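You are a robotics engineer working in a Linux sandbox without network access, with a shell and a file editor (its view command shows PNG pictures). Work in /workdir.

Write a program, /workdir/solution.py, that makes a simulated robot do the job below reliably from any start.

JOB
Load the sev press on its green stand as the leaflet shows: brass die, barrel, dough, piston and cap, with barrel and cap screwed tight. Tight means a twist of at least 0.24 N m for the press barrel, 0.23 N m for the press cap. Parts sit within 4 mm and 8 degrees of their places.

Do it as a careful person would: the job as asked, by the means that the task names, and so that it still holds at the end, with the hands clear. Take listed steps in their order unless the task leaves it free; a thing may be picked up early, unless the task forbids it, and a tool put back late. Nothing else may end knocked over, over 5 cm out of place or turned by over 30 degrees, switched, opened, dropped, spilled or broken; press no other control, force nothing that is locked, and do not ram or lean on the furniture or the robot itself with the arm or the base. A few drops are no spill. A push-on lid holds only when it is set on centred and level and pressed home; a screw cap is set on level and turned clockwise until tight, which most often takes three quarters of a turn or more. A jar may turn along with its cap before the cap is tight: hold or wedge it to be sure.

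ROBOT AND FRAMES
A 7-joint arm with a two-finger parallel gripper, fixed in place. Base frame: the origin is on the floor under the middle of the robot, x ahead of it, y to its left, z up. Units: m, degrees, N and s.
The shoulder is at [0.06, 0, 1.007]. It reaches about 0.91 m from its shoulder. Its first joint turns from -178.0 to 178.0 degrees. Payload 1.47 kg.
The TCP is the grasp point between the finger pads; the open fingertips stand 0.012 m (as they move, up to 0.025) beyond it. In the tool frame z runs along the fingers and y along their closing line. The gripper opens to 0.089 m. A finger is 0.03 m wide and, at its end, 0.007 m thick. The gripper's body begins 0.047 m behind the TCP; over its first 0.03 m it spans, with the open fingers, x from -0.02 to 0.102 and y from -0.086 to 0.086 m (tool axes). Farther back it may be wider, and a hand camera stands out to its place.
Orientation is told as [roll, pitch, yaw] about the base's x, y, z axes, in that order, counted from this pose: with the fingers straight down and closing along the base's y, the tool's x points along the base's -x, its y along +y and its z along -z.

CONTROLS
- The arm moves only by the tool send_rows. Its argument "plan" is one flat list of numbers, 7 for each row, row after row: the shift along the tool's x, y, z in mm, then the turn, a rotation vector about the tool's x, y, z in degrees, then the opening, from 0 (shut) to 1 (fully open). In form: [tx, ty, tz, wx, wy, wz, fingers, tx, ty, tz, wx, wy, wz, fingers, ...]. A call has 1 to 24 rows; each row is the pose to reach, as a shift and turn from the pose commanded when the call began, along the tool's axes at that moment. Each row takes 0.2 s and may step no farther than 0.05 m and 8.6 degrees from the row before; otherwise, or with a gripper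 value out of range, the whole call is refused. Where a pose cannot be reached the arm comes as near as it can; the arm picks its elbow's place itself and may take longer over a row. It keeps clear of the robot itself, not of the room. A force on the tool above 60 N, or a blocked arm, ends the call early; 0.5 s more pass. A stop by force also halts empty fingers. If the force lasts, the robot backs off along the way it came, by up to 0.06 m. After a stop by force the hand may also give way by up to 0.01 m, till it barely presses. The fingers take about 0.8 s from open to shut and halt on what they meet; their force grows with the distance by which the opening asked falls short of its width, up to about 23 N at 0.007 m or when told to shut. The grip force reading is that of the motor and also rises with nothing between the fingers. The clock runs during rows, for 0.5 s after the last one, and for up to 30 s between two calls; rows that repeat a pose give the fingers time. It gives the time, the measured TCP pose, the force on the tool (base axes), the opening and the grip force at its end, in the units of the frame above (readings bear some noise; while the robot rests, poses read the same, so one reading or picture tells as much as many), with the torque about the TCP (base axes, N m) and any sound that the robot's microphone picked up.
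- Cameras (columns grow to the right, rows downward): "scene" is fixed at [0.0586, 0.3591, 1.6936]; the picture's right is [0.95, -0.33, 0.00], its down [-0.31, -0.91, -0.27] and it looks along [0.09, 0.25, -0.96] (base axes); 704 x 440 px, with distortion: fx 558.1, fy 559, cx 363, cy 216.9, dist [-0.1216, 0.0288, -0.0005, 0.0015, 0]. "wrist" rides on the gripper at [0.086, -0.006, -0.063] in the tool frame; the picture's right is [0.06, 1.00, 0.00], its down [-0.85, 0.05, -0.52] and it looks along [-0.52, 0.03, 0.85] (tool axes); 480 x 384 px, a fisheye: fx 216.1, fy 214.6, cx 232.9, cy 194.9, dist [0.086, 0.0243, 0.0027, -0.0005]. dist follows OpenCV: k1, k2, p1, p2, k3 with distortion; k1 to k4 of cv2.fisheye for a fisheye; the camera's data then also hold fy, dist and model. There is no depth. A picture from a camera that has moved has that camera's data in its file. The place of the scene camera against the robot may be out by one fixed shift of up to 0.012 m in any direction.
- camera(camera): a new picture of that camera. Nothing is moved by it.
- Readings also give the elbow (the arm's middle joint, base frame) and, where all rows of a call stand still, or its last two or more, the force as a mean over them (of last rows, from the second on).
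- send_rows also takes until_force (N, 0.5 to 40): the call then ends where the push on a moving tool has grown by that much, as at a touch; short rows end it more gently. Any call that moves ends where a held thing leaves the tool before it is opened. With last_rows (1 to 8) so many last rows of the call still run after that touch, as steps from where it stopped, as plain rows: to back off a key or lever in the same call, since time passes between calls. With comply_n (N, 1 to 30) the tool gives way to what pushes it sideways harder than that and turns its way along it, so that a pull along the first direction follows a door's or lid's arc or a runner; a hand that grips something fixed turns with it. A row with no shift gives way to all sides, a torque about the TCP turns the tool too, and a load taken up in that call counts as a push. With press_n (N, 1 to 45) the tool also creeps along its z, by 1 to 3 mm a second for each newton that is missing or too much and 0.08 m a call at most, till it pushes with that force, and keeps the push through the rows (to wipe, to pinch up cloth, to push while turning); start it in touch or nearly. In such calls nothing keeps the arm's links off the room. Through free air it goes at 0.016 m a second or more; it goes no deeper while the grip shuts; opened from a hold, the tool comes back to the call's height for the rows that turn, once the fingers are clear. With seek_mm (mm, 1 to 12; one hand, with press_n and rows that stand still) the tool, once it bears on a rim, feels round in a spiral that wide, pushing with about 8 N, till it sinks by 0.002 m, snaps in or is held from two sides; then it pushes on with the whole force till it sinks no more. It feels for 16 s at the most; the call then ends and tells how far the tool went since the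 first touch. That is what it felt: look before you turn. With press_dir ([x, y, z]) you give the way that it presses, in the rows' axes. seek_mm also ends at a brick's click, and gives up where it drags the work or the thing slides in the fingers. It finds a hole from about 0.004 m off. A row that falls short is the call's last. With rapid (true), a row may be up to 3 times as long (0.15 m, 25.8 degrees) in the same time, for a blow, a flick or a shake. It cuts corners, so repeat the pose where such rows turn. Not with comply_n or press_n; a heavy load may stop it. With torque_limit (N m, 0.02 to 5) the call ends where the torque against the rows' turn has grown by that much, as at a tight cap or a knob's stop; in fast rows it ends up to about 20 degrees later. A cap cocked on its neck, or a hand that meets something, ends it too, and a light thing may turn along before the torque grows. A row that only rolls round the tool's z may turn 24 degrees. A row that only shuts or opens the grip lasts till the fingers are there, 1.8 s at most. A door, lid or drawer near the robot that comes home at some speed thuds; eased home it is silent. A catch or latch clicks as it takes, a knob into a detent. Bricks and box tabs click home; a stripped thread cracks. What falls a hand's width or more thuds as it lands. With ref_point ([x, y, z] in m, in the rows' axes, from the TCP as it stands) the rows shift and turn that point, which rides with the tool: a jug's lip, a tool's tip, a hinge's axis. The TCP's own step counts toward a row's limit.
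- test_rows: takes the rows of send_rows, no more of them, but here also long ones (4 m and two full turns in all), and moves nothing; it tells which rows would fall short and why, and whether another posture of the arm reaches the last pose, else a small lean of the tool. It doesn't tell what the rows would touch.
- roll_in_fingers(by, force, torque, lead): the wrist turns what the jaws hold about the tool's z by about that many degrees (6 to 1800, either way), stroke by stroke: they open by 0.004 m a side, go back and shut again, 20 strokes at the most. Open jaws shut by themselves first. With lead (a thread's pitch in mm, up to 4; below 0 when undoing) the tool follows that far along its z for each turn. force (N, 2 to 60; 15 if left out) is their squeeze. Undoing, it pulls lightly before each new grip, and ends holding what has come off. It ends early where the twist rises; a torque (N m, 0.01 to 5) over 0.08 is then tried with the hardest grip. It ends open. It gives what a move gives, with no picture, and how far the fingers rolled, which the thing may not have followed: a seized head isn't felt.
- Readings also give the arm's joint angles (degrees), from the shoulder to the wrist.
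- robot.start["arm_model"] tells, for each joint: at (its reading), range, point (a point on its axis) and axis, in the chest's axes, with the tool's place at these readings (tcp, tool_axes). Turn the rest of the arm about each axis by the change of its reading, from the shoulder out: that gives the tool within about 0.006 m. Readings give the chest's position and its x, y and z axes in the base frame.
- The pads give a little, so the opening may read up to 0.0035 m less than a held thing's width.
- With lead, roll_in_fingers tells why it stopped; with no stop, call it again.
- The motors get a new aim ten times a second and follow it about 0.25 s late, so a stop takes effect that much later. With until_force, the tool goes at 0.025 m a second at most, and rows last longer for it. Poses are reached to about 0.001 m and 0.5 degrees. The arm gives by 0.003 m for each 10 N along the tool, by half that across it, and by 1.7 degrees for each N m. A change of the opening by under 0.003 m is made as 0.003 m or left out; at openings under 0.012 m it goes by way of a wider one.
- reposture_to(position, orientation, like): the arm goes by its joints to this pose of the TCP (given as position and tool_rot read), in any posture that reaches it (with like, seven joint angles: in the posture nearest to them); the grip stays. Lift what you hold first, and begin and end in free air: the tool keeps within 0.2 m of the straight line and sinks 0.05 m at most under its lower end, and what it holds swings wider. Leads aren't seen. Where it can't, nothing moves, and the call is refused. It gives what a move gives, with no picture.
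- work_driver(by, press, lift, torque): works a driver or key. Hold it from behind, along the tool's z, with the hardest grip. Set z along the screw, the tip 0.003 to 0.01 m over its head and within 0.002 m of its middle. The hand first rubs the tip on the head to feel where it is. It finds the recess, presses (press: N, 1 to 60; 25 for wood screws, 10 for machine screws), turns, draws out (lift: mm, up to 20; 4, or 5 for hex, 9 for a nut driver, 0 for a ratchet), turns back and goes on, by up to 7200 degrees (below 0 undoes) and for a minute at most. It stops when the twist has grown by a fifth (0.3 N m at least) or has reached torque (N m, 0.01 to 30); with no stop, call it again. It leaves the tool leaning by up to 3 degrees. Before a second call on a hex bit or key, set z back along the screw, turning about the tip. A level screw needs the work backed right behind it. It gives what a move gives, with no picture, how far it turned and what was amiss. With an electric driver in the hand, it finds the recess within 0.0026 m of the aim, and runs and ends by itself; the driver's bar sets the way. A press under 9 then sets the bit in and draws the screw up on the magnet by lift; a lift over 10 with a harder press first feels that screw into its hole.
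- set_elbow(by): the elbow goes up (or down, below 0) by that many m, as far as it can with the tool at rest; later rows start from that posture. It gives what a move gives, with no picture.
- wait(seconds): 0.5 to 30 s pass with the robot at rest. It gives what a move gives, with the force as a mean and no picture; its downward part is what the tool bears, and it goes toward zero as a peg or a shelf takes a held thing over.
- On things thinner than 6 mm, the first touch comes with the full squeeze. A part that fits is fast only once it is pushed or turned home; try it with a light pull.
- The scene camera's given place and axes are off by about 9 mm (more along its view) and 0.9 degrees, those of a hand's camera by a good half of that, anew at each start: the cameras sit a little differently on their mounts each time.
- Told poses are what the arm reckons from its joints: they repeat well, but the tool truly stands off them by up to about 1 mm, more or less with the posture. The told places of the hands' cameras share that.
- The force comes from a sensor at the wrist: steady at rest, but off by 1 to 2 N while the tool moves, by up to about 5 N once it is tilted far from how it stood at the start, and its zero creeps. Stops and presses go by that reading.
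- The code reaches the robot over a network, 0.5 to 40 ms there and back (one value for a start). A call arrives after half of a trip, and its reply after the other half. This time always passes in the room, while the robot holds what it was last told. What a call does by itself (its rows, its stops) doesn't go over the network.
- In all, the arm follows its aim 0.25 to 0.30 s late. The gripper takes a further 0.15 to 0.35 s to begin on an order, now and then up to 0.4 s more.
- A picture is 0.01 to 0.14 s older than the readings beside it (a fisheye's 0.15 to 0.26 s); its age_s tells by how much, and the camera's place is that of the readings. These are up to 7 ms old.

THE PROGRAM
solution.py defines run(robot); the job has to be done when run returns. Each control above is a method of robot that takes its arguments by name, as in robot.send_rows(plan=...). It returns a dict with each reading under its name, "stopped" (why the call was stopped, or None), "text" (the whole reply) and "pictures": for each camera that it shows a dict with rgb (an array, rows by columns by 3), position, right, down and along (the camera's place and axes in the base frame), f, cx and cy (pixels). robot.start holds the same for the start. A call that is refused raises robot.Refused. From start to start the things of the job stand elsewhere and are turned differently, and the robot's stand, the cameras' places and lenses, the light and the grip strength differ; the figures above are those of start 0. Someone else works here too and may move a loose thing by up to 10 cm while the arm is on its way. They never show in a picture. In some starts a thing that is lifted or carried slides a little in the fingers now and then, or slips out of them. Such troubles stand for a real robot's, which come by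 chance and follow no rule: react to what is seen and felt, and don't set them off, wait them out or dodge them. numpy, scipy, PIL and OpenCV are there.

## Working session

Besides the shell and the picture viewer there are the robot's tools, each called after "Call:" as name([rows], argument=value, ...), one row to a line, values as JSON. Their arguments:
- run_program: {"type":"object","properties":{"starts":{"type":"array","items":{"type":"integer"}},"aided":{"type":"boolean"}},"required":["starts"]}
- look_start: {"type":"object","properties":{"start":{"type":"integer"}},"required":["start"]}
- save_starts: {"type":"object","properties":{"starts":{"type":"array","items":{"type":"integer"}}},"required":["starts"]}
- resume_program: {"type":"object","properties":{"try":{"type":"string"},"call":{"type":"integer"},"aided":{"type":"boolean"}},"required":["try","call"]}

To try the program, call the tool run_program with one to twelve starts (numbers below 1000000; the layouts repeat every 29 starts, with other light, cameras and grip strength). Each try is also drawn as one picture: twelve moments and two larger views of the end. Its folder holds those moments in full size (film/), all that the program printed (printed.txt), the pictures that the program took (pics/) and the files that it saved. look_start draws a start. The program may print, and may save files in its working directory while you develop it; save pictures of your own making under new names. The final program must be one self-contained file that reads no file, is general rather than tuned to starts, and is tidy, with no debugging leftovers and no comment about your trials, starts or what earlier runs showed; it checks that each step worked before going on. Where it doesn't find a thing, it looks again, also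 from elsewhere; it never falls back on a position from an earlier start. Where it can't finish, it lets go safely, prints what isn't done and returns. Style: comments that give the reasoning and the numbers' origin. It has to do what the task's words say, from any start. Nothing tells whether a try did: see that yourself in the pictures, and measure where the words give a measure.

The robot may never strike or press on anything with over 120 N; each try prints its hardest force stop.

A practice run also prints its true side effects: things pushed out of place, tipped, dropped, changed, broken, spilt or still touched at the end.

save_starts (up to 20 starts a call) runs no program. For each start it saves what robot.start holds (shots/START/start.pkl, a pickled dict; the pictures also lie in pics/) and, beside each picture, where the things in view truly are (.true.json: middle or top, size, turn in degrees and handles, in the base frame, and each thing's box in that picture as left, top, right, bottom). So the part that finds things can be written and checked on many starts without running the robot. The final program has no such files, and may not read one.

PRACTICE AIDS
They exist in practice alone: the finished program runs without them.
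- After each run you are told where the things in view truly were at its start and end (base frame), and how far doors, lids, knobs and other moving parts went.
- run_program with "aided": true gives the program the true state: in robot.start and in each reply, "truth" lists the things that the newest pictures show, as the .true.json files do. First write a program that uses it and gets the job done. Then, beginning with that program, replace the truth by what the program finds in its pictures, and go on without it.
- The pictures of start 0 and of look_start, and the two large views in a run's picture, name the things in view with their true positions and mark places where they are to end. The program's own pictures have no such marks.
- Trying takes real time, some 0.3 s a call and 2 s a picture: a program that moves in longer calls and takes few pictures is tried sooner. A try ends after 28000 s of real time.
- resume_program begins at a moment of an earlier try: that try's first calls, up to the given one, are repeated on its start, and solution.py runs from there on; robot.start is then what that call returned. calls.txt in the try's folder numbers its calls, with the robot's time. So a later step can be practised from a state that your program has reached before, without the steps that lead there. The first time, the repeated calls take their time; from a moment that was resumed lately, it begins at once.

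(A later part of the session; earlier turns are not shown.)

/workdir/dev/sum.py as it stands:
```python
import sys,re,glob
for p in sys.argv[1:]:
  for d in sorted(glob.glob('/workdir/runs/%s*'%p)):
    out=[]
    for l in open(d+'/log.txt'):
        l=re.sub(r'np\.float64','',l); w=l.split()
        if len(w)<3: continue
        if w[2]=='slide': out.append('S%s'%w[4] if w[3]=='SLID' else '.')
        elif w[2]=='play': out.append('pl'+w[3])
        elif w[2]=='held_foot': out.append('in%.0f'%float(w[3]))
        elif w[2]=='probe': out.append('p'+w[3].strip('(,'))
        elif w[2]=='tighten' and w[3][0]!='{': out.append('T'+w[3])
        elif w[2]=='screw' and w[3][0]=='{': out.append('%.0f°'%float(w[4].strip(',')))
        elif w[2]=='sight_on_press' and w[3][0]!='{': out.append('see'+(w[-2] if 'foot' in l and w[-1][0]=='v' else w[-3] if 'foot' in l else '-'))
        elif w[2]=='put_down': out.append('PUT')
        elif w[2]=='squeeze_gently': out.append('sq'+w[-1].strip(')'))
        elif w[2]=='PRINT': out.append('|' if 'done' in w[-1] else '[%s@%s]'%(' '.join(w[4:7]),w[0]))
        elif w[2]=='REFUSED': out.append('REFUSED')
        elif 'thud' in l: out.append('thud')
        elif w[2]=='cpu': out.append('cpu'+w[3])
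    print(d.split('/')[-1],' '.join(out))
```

Call:
run_program(starts=[63,64,65,66,67,68,69,70,71,72,73,76], aided=true)

```text
start 63: the program ran to its end; ended at 625 s after 359 calls; force stops 0; side effects: none; picture: runs/040_start63/film.png
truly, at the start (base frame, m): brass sev die middle [0.571, 0.237, 0.762], turned -38.0 degrees; gram flour dough middle [0.386, 0.187, 0.777], turned 81.0 degrees; press piston middle [0.378, 0.056, 0.758], turned 108.0 degrees; press barrel middle [0.711, -0.005, 0.769], turned -11.0 degrees; press cap middle [0.491, 0.027, 0.764], turned 117.0 degrees; dough saucer middle [0.389, -0.078, 0.746], turned -10.0 degrees
truly, at the end (base frame, m): press barrel middle [0.575, 0.031, 0.874], turned 32.0 degrees; press cap middle [0.575, 0.031, 0.967], turned -176.0 degrees; dough saucer middle [0.389, -0.078, 0.746], turned -10.0 degrees; steel gathiya die middle [0.483, 0.264, 0.762], turned -18.0 degrees; die rest middle [0.528, 0.249, 0.751], turned -108.0 degrees; leaflet middle [0.833, 0.008, 0.874], turned -101.0 degrees
truly, parts that move: teal mailer right lid wing turns from 90 (shut) to 0 (open) degrees: 0 at the start, 0 to 0 on the way, 0 at the end; teal mailer tuck flap turns from 90 (shut) to 0 (open) degrees: -0 at the start, -0 to -0 on the way, -0 at the end; teal mailer right back ear turns from 90 (shut) to 0 (open) degrees: 0 at the start, 0 to 0 on the way, 0 at the end; teal mailer lid turns from 90 (shut) to 0 (open) degrees: -0 at the start, -0 to -0 on the way, -0 at the end; teal mailer back wall turns from 90 (shut) to 0 (open) degrees: -0 at the start, -0 to -0 on the way, -0 at the end; teal mailer right inner wall turns from 90 (shut) to 0 (open) degrees: 0 at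 the start, 0 to 0 on the way, 0 at the end; teal mailer right wall top turns from 90 (shut) to 0 (open) degrees: 0 at the start, 0 to 0 on the way, 0 at the end; teal mailer left lid wing turns from 90 (shut) to 0 (open) degrees: 0 at the start, 0 to 0 on the way, 0 at the end
die: done
barrel: done
dough: done
piston: done
cap: done

start 64: the program ran to its end; ended at 680 s after 377 calls; force stops 0; side effects: none; picture: runs/040_start64/film.png
truly, at the start (base frame, m): brass sev die middle [0.289, 0.705, 0.776], turned 65.0 degrees; gram flour dough middle [0.384, 0.621, 0.786], turned 166.0 degrees; press piston middle [0.411, 0.462, 0.768], turned -55.0 degrees; press barrel middle [0.598, 0.466, 0.779], turned 79.0 degrees; press cap middle [0.31, 0.517, 0.771], turned 159.0 degrees; dough saucer middle [0.445, 0.328, 0.757], turned 77.0 degrees; steel gathiya die middle [0.232, 0.636, 0.776], turned 52.0 degrees
truly, at the end (base frame, m): press barrel middle [0.434, 0.55, 0.877], turned -12.0 degrees; press cap middle [0.434, 0.55, 0.963], turned -109.0 degrees; dough saucer middle [0.445, 0.328, 0.757], turned 77.0 degrees; steel gathiya die middle [0.232, 0.636, 0.776], turned 52.0 degrees
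truly, parts that move: teal mailer right lid wing turns from 90 (shut) to 0 (open) degrees: 0 at the start, 0 to 0 on the way, 0 at the end; teal mailer tuck flap turns from 90 (shut) to 0 (open) degrees: -0 at the start, -0 to -0 on the way, -0 at the end; teal mailer right back ear turns from 90 (shut) to 0 (open) degrees: 0 at the start, 0 to 0 on the way, 0 at the end; teal mailer lid turns from 90 (shut) to 0 (open) degrees: -0 at the start, -0 to -0 on the way, -0 at the end; teal mailer right inner wall turns from 90 (shut) to 0 (open) degrees: 0 at the start, 0 to 0 on the way, 0 at the end; teal mailer back wall turns from 90 (shut) to 0 (open) degrees: -0 at the start, -0 to -0 on the way, -0 at the end; teal mailer right wall top turns from 90 (shut) to 0 (open) degrees: 0 at the start, 0 to 0 on the way, 0 at the end; teal mailer left lid wing turns from 90 (shut) to 0 (open) degrees: 0 at the start, 0 to 0 on the way, 0 at the end
die: done
barrel: done
dough: done
piston: done
cap: done

start 65: the program ran to its end; ended at 640 s after 355 calls; force stops 0; side effects: none; picture: runs/040_start65/film.png
truly, at the start (base frame, m): brass sev die middle [0.057, 0.551, 0.764], turned -140.0 degrees; gram flour dough middle [0.198, 0.664, 0.777], turned -33.0 degrees; press piston middle [0.316, 0.61, 0.759], turned -177.0 degrees; press barrel middle [0.375, 0.47, 0.77], turned 26.0 degrees; press cap middle [0.118, 0.414, 0.762], turned 14.0 degrees; steel gathiya die middle [-0.02, 0.522, 0.764], turned 23.0 degrees; die rest middle [0.02, 0.539, 0.752], turned -67.0 degrees; dough saucer middle [0.229, 0.273, 0.747], turned 56.0 degrees; peanut chikki bar middle [-0.027, 0.717, 0.752], turned -36.0 degrees
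truly, at the end (base frame, m): press barrel middle [0.215, 0.53, 0.873], turned 164.0 degrees; press cap middle [0.215, 0.53, 0.963], turned 118.0 degrees; dough saucer middle [0.229, 0.273, 0.747], turned 56.0 degrees; steel gathiya die middle [-0.02, 0.522, 0.764], turned 23.0 degrees; die rest middle [0.02, 0.539, 0.752], turned -67.0 degrees
truly, parts that move: teal mailer right front ear turns from 90 (shut) to 0 (open) degrees: -0 at the start, -0 to -0 on the way, -0 at the end; teal mailer right inner wall turns from 90 (shut) to 0 (open) degrees: 0 at the start, 0 to 0 on the way, 0 at the end; teal mailer front wall turns from 90 (shut) to 0 (open) degrees: 0 at the start, 0 to 0 on the way, 0 at the end; teal mailer right wall top turns from 90 (shut) to 0 (open) degrees: 0 at the start, 0 to 0 on the way, 0 at the end; teal mailer right outer wall turns from 90 (shut) to 0 (open) degrees: -0 at the start, -0 to -0 on the way, -0 at the end
die: done
barrel: done
dough: done
piston: done
cap: done

start 66: the program ran to its end; ended at 705 s after 381 calls; force stops 0; side effects: none; picture: runs/040_start66/film.png
truly, at the start (base frame, m): brass sev die middle [0.185, 0.737, 0.766], turned 68.0 degrees; gram flour dough middle [0.439, 0.471, 0.776], turned -176.0 degrees; press piston middle [0.15, 0.373, 0.759], turned 37.0 degrees; press barrel middle [0.315, 0.652, 0.769], turned 121.0 degrees; press cap middle [0.211, 0.521, 0.762], turned 2.0 degrees; dough saucer middle [0.239, 0.352, 0.748], turned 23.0 degrees; steel gathiya die middle [0.175, 0.642, 0.766], turned 83.0 degrees
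truly, at the end (base frame, m): press barrel middle [0.293, 0.554, 0.865], turned 78.0 degrees; press cap middle [0.293, 0.554, 0.949], turned 92.0 degrees; dough saucer middle [0.239, 0.352, 0.748], turned 23.0 degrees; steel gathiya die middle [0.175, 0.642, 0.766], turned 83.0 degrees
truly, parts that move: teal mailer right front ear turns from 90 (shut) to 0 (open) degrees: -0 at the start, -0 to -0 on the way, -0 at the end; teal mailer right inner wall turns from 90 (shut) to 0 (open) degrees: 0 at the start, 0 to 0 on the way, 0 at the end; teal mailer right wall top turns from 90 (shut) to 0 (open) degrees: 0 at the start, 0 to 0 on the way, 0 at the end; teal mailer front wall turns from 90 (shut) to 0 (open) degrees: 0 at the start, 0 to 0 on the way, 0 at the end; teal mailer right back ear turns from 90 (shut) to 0 (open) degrees: 0 at the start, 0 to 0 on the way, 0 at the end; teal mailer right outer wall turns from 90 (shut) to 0 (open) degrees: -0 at the start, -0 to -0 on the way, -0 at the end
die: done
barrel: done
dough: done
piston: done
cap: done

start 67: the program ran to its end; ended at 340 s after 201 calls; force stops 0; side effects: none; picture: runs/040_start67/film.png
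truly, at the start (base frame, m): brass sev die middle [0.088, 0.711, 0.759], turned -112.0 degrees; gram flour dough middle [0.303, 0.528, 0.768], turned -124.0 degrees; press piston middle [0.36, 0.591, 0.751], turned -143.0 degrees; press barrel middle [0.242, 0.716, 0.761], turned 7.0 degrees; press cap middle [0.119, 0.507, 0.754], turned -155.0 degrees; dough saucer middle [0.253, 0.397, 0.74], turned 88.0 degrees
truly, at the end (base frame, m): brass sev die middle [0.255, 0.617, 0.804], turned -124.0 degrees; gram flour dough middle [0.303, 0.528, 0.768], turned -124.0 degrees; press piston middle [0.36, 0.591, 0.751], turned -143.0 degrees; press barrel middle [0.24, 0.723, 0.761], turned 97.0 degrees; press cap middle [0.119, 0.507, 0.754], turned -155.0 degrees; dough saucer middle [0.253, 0.397, 0.74], turned 88.0 degrees; steel gathiya die middle [0.046, 0.632, 0.759], turned 60.0 degrees
truly, parts that move: teal mailer right inner wall turns from 90 (shut) to 0 (open) degrees: 0 at the start, 0 to 0 on the way, 0 at the end; teal mailer right front ear turns from 90 (shut) to 0 (open) degrees: -0 at the start, -0 to -0 on the way, -0 at the end; teal mailer right wall top turns from 90 (shut) to 0 (open) degrees: 0 at the start, 0 to 0 on the way, 0 at the end; teal mailer right outer wall turns from 90 (shut) to 0 (open) degrees: -0 at the start, -0 to -0 on the way, -0 at the end
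die: done
barrel: it needs another hold to go in
barrel: it needs another hold to go in
barrel: it needs another hold to go in
barrel: it needs another hold to go in
barrel: it needs another hold to go in
Stopped at the barrel: it needs another hold to go in. Not done: barrel, dough, piston, cap.

start 68: the program ran to its end; ended at 702 s after 403 calls; force stops 0; side effects: none; picture: runs/040_start68/film.png
truly, at the start (base frame, m): brass sev die middle [0.283, 0.657, 0.763], turned 57.0 degrees; gram flour dough middle [0.385, 0.604, 0.774], turned 139.0 degrees; press piston middle [0.28, 0.348, 0.755], turned -60.0 degrees; press barrel middle [0.462, 0.429, 0.765], turned -2.0 degrees; press cap middle [0.256, 0.476, 0.758], turned -138.0 degrees; teal mailer right inner wall middle [-0.015, 0.754, 0.741], turned to 0.0 degrees (shut 90.0, open 0.0); teal mailer right front ear middle [-0.127, 0.79, 0.741], turned to -0.0 degrees (shut 90.0, open 0.0); teal mailer right wall top middle [-0.029, 0.785, 0.741], turned to 0.0 degrees (shut 90.0, open 0.0); steel gathiya die middle [0.225, 0.577, 0.763], turned 54.0 degrees
truly, at the end (base frame, m): 
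truly, parts that move: teal mailer right inner wall turns from 90 (shut) to 0 (open) degrees: 0 at the start, 0 to 0 on the way, 0 at the end; teal mailer right front ear turns from 90 (shut) to 0 (open) degrees: -0 at the start, -0 to -0 on the way, -0 at the end; teal mailer right wall top turns from 90 (shut) to 0 (open) degrees: 0 at the start, 0 to 0 on the way, 0 at the end; teal mailer right lid wing turns from 90 (shut) to 0 (open) degrees: 0 at the start, 0 to 0 on the way, 0 at the end; teal mailer right back ear turns from 90 (shut) to 0 (open) degrees: 0 at the start, 0 to 0 on the way, 0 at the end
die: done
barrel: it has been moved
barrel: done
dough: done
piston: done
cap: done

start 69: the program ran to its end; ended at 708 s after 391 calls; force stops 0; side effects: none; picture: runs/040_start69/film.png
truly, at the start (base frame, m): brass sev die middle [0.244, 0.665, 0.762], turned 55.0 degrees; gram flour dough middle [0.458, 0.397, 0.775], turned -44.0 degrees; press piston middle [0.497, 0.473, 0.756], turned -89.0 degrees; press barrel middle [0.56, 0.51, 0.767], turned -34.0 degrees; press cap middle [0.307, 0.403, 0.759], turned -47.0 degrees; steel gathiya die middle [0.172, 0.594, 0.762], turned 45.0 degrees; die rest middle [0.206, 0.628, 0.75], turned -45.0 degrees; peanut chikki bar middle [0.168, 0.753, 0.748], turned -35.0 degrees; dough saucer middle [0.36, 0.298, 0.744], turned -12.0 degrees
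truly, at the end (base frame, m): press barrel middle [0.41, 0.525, 0.872], turned 144.0 degrees; press cap middle [0.41, 0.525, 0.963], turned -116.0 degrees; dough saucer middle [0.36, 0.298, 0.744], turned -12.0 degrees; steel gathiya die middle [0.172, 0.594, 0.762], turned 45.0 degrees
truly, parts that move: teal mailer right front ear turns from 90 (shut) to 0 (open) degrees: -0 at the start, -0 to -0 on the way, -0 at the end; teal mailer right inner wall turns from 90 (shut) to 0 (open) degrees: 0 at the start, 0 to 0 on the way, 0 at the end; teal mailer right wall top turns from 90 (shut) to 0 (open) degrees: 0 at the start, 0 to 0 on the way, 0 at the end; teal mailer right outer wall turns from 90 (shut) to 0 (open) degrees: -0 at the start, -0 to -0 on the way, -0 at the end; teal mailer front wall turns from 90 (shut) to 0 (open) degrees: 0 at the start, 0 to 0 on the way, 0 at the end; teal mailer right back ear turns from 90 (shut) to 0 (open) degrees: 0 at the start, 0 to 0 on the way, 0 at the end
die: done
barrel: done
dough: it slipped out of the fingers
dough: done
piston: done
cap: done

start 70: the program ran to its end; ended at 814 s after 446 calls; force stops 0; side effects: none; picture: runs/040_start70/film.png
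truly, at the start (base frame, m): brass sev die middle [0.216, 0.681, 0.775], turned -140.0 degrees; gram flour dough middle [0.329, 0.523, 0.787], turned 6.0 degrees; press piston middle [0.037, 0.661, 0.77], turned 34.0 degrees; press barrel middle [0.192, 0.443, 0.78], turned 32.0 degrees; press cap middle [0.178, 0.538, 0.773], turned -69.0 degrees; steel gathiya die middle [0.156, 0.624, 0.775], turned 43.0 degrees
truly, at the end (base frame, m): press barrel middle [0.319, 0.622, 0.878], turned -42.0 degrees; press cap middle [0.319, 0.622, 0.965], turned -117.0 degrees; dough saucer middle [0.346, 0.405, 0.758], turned 91.0 degrees; steel gathiya die middle [0.156, 0.624, 0.775], turned 43.0 degrees; die rest middle [0.188, 0.654, 0.764], turned -47.0 degrees
truly, parts that move: teal mailer right lid wing turns from 90 (shut) to 0 (open) degrees: 0 at the start, 0 to 0 on the way, 0 at the end; teal mailer tuck flap turns from 90 (shut) to 0 (open) degrees: -0 at the start, -0 to -0 on the way, -0 at the end; teal mailer right back ear turns from 90 (shut) to 0 (open) degrees: 0 at the start, 0 to 0 on the way, 0 at the end; teal mailer lid turns from 90 (shut) to 0 (open) degrees: -0 at the start, -0 to -0 on the way, -0 at the end; teal mailer right inner wall turns from 90 (shut) to 0 (open) degrees: 0 at the start, 0 to 0 on the way, 0 at the end; teal mailer right wall top turns from 90 (shut) to 0 (open) degrees: 0 at the start, 0 to 0 on the way, 0 at the end; teal mailer right outer wall turns from 90 (shut) to 0 (open) degrees: -0 at the start, -0 to -0 on the way, -0 at the end
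die: done
barrel: it has slid far in the fingers
barrel: done
dough: done
piston: done
cap: it slipped out of the fingers
cap: done

start 71: the program ran to its end; ended at 699 s after 394 calls; force stops 0; side effects: none; picture: runs/040_start71/film.png
truly, at the start (base frame, m): brass sev die middle [0.371, 0.702, 0.768], turned -132.0 degrees; gram flour dough middle [0.372, 0.619, 0.776], turned -168.0 degrees; press piston middle [0.295, 0.336, 0.759], turned 125.0 degrees; press barrel middle [0.319, 0.522, 0.769], turned -92.0 degrees; press cap middle [0.514, 0.402, 0.762], turned 85.0 degrees; dough saucer middle [0.388, 0.34, 0.749], turned 96.0 degrees
truly, at the end (base frame, m): press barrel middle [0.407, 0.496, 0.861], turned 28.0 degrees; press cap middle [0.407, 0.496, 0.941], turned -1.0 degrees; dough saucer middle [0.388, 0.34, 0.749], turned 96.0 degrees
truly, parts that move: teal mailer right inner wall turns from 90 (shut) to 0 (open) degrees: 0 at the start, 0 to 0 on the way, 0 at the end; teal mailer right wall top turns from 90 (shut) to 0 (open) degrees: 0 at the start, 0 to 0 on the way, 0 at the end; teal mailer right outer wall turns from 90 (shut) to 0 (open) degrees: -0 at the start, -0 to -0 on the way, -0 at the end; teal mailer right front ear turns from 90 (shut) to 0 (open) degrees: -0 at the start, -0 to -0 on the way, -0 at the end; teal mailer right back ear turns from 90 (shut) to 0 (open) degrees: 0 at the start, 0 to 0 on the way, 0 at the end
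die: done
barrel: done
dough: done
piston: the fingers missed it
piston: done
cap: done

start 72: the program ran to its end; ended at 690 s after 377 calls; force stops 0; side effects: none; picture: runs/040_start72/film.png
truly, at the start (base frame, m): brass sev die middle [0.516, 0.391, 0.761], turned -179.0 degrees; gram flour dough middle [0.43, 0.161, 0.772], turned -54.0 degrees; press piston middle [0.5, 0.317, 0.755], turned 95.0 degrees; press barrel middle [0.59, 0.072, 0.766], turned 99.0 degrees; press cap middle [0.636, 0.323, 0.758], turned -94.0 degrees; steel gathiya die middle [0.418, 0.378, 0.761], turned 8.0 degrees
truly, at the end (base frame, m): 
die: it slipped out of the fingers
die: done
barrel: done
dough: done
piston: done
cap: done

start 73: the program ran to its end; ended at 906 s after 519 calls; force stops 0; side effects: none; picture: runs/040_start73/film.png
truly, at the start (base frame, m): brass sev die middle [0.735, 0.252, 0.769], turned 176.0 degrees; gram flour dough middle [0.614, 0.062, 0.782], turned -156.0 degrees; press piston middle [0.648, -0.083, 0.762], turned -38.0 degrees; press barrel middle [0.742, -0.028, 0.772], turned -37.0 degrees; press cap middle [0.782, 0.141, 0.765], turned 168.0 degrees; dough saucer middle [0.5, -0.01, 0.75], turned -20.0 degrees; steel gathiya die middle [0.64, 0.259, 0.769], turned -5.0 degrees
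truly, at the end (base frame, m): press barrel middle [0.682, 0.106, 0.871], turned 37.0 degrees; press cap middle [0.682, 0.106, 0.958], turned 16.0 degrees; dough saucer middle [0.5, -0.01, 0.75], turned -20.0 degrees; steel gathiya die middle [0.64, 0.259, 0.769], turned -5.0 degrees
truly, parts that move: teal mailer right inner wall turns from 90 (shut) to 0 (open) degrees: 0 at the start, 0 to 0 on the way, 0 at the end; teal mailer right wall top turns from 90 (shut) to 0 (open) degrees: 0 at the start, 0 to 0 on the way, 0 at the end; teal mailer right outer wall turns from 90 (shut) to 0 (open) degrees: -0 at the start, -0 to -0 on the way, -0 at the end; teal mailer right front ear turns from 90 (shut) to 0 (open) degrees: -0 at the start, -0 to -0 on the way, -0 at the end; teal mailer right back ear turns from 90 (shut) to 0 (open) degrees: 0 at the start, 0 to 0 on the way, 0 at the end
die: it slipped out of the fingers
die: done
barrel: it slipped out of the fingers
barrel: done
dough: it has slid far in the fingers
dough: it slipped out of the fingers
dough: done
piston: done
cap: done

start 76: the program ran to its end; ended at 661 s after 361 calls; force stops 0; side effects: none; picture: runs/040_start76/film.png
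truly, at the start (base frame, m): brass sev die middle [0.482, 0.299, 0.76], turned -3.0 degrees; gram flour dough middle [0.627, 0.36, 0.772], turned 123.0 degrees; press piston middle [0.675, 0.292, 0.754], turned -96.0 degrees; press barrel middle [0.591, 0.1, 0.765], turned 111.0 degrees; press cap middle [0.615, 0.498, 0.757], turned 115.0 degrees; dough saucer middle [0.467, 0.171, 0.741], turned -28.0 degrees
truly, at the end (base frame, m): press barrel middle [0.577, 0.255, 0.869], turned -15.0 degrees; press cap middle [0.577, 0.255, 0.96], turned -81.0 degrees; dough saucer middle [0.467, 0.171, 0.741], turned -28.0 degrees; steel gathiya die middle [0.393, 0.311, 0.76], turned -6.0 degrees; die rest middle [0.436, 0.307, 0.748], turned -96.0 degrees
truly, parts that move: teal mailer right inner wall turns from 90 (shut) to 0 (open) degrees: 0 at the start, 0 to 0 on the way, 0 at the end; teal mailer right wall top turns from 90 (shut) to 0 (open) degrees: 0 at the start, 0 to 0 on the way, 0 at the end; teal mailer right front ear turns from 90 (shut) to 0 (open) degrees: -0 at the start, -0 to -0 on the way, -0 at the end; teal mailer right outer wall turns from 90 (shut) to 0 (open) degrees: -0 at the start, -0 to -0 on the way, -0 at the end; teal mailer right back ear turns from 90 (shut) to 0 (open) degrees: 0 at the start, 0 to 0 on the way, 0 at the end; teal mailer right lid wing turns from 90 (shut) to 0 (open) degrees: 0 at the start, 0 to 0 on the way, 0 at the end
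die: done
barrel: done
dough: done
piston: done
cap: done
```

```bash
cd /workdir && python dev/sum.py 040
```

```text
040_start63 p81.6 . in83 p73.7 | . in81 pl1.7 see80.3 p179.9 T0.64 718° p174.2 | sq4.4 . in128 p139.9 | . in161 p171.0 | . in169 pl0.1 see168.6 T0.42 681° see163.0 | cpu35
040_start64 p79.4 . in87 p73.6 | . in80 pl0.1 see77.5 p179.4 T0.55 667° p173.9 | sq2.9 . in131 p139.4 | . in162 p170.8 | . in168 pl0.2 see168.7 T0.39 645° see163.4 | cpu45
040_start65 p82.1 . in83 p73.7 | S4.3 . in83 pl1.7 see80.6 p181.4 T0.67 878° p174.2 | sq3.1 . in127 p139.7 | . in162 p170.5 | . in170 pl0.1 see171.1 T0.41 838° see162.3 | cpu36
040_start66 p82.0 . in87 p73.9 | . in75 . in82 pl0.1 see81.0 p181.0 T0.89 857° p174.0 | sq3.9 . in127 p139.6 | . in160 p170.0 | . in170 pl1.6 see169.9 T0.41 847° see161.8 | cpu37
040_start67 p82.5 . in87 p74.1 | [it needs another@92] PUT [it needs another@117] PUT [it needs another@141] PUT [it needs another@166] PUT [it needs another@189] [at the barrel:@189] PUT cpu31
040_start68 p79.3 . in84 p73.9 | [it has been@90] . in82 pl0.1 see81.0 p181.4 T0.53 827° p174.5 | sq3.4 S1.6 . in128 p140.1 | . in160 p171.3 | . in170 pl0.1 see171.3 T0.52 802° see163.9 | cpu48
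040_start69 p82.2 . in84 p73.8 | S4.1 . in80 pl0.0 see81.7 p180.3 T0.53 718° p174.3 | sq2.3 [it slipped out@190] pNone sq3.7 S2.5 . in128 p139.3 | . in158 p170.6 | . in173 pl0.1 see171.0 T0.41 694° see163.8 | cpu44
040_start70 p81.8 . in84 p73.7 | S10.1 [it has slid@99] PUT S4.3 . in75 . in82 pl0.1 see78.6 p180.1 T0.49 707° p174.3 | sq3.3 . in130 p139.1 | . in162 p170.7 | [it slipped out@318] see- . in169 pl0.1 see169.1 T0.58 684° see162.9 | cpu64
040_start71 p81.3 . in88 p73.5 | . in82 pl0.1 see80.7 p180.3 T0.76 803° p173.8 | sq3.5 . in127 p139.5 | [the fingers missed@241] . in160 p170.4 | . in170 pl0.1 see169.3 T0.59 781° see162.1 | cpu46
040_start72 p81.3 [it slipped out@58] p73.9 | . in74 S5.3 . in82 pl0.0 see81.1 p180.8 T0.45 821° p174.2 | sq2.8 . in128 p139.3 | . in159 p170.0 | S5.3 . in175 pl6.2 . in170 pl0.0 see170.6 T0.45 798° see162.7 | cpu41
040_start73 p81.1 [it slipped out@61] pNone . in86 p73.7 | thud [it slipped out@139] see- . in83 pl0.1 see78.9 p181.5 T0.41 889° p174.4 | sq3.1 S13.7 [it has slid@280] PUT sq2.8 thud [it slipped out@311] pNone sq3.0 S1.5 . in129 p139.6 | S2.1 . in158 p169.7 | . in171 pl0.1 see170.3 T0.4 851° see163.0 | cpu71
040_start76 p82.4 . in84 p74.0 | . in76 . in81 pl0.1 see82.4 p181.0 T0.43 849° p174.0 | sq4.2 . in127 p139.7 | . in158 p170.7 | . in170 pl0.2 see169.8 T0.44 820° see163.2 | cpu35
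```

```bash
cd /workdir && ls src dev runs | head -150 && wc -l src/*.py && cat mk.sh
```

```text
dev:
base0.py
base1.py
cal.pkl
cam.py
e1.py
e2.py
e3.py
exp1.py
exp_side.py
exp_tight.py
exparm.py
held.py
lg.sh
lib.py
prep.py
resume.py
run1.py
sheet.py
show.py
sub.py
sum.py
t0.py
t1.py
t10.py
t11.py
t12.py
t13.py
t14.py
t15.py
t16.py
t17.py
t18.py
t2.py
t3.py
t30.py
t31.py
t32.py
t33.py
t34.py
t35.py
t36.py
t37.py
t38.py
t39.py
t4.py
t40.py
t41.py
t42.py
t43.py
t44.py
t45.py
t46.py
t5.py
t6.py
t7.py
t8.py
t9.py
tab.py
v0.py
wrap.py

runs:
002_start1
004_start0
005_start0
005_start1
005_start11
005_start12
005_start13
005_start14
005_start15
005_start2
005_start21
005_start25
005_start5
005_start6
006_start7
007_start7
008_start7
009_start7
010_start7
011_start7
012_start7
013_start7
014_start7
015_start7
016_start14
017_start7
018_start0
018_start1
018_start2
018_start3
018_start4
018_start5
019_start3
020_start0
021_start7
022_start1
022_start10
022_start3
022_start4
022_start5
022_start6
022_start8
022_start9
023_start11
023_start12
023_start13
023_start14
023_start15
023_start17
023_start5
023_start6
024_start18
024_start19
024_start20
024_start21
024_start22
024_start23
024_start5
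025_start24
025_start25
025_start26
025_start27
025_start28
025_start29
025_start31
025_start36
025_start45
026_start28
027_start28
028_start28
029_start12
029_start18
029_start28
029_start30
029_start32
029_start33
029_start35
029_start37
029_start38
029_start39
030_start12
030_start18
030_start33
030_start40
030_start41
030_start42
030_start44
   25 src/00_head.py
   79 src/10_geometry.py
   44 src/15_hand.py
   94 src/20_view.py
  199 src/30_shape.py
   59 src/40_stand.py
  194 src/50_search.py
   47 src/60_chain.py
  165 src/65_arm.py
   47 src/68_grips.py
  206 src/70_pilot.py
   71 src/72_hold.py
  528 src/80_job.py
 1758 total
#!/bin/bash
cd /workdir
if [ "$1" = final ]; then cat src/*.py > solution.py; else cat src/*.py dev/wrap.py > solution.py; fi
python -c "import ast;ast.parse(open('solution.py').read())" && wc -l solution.py
```

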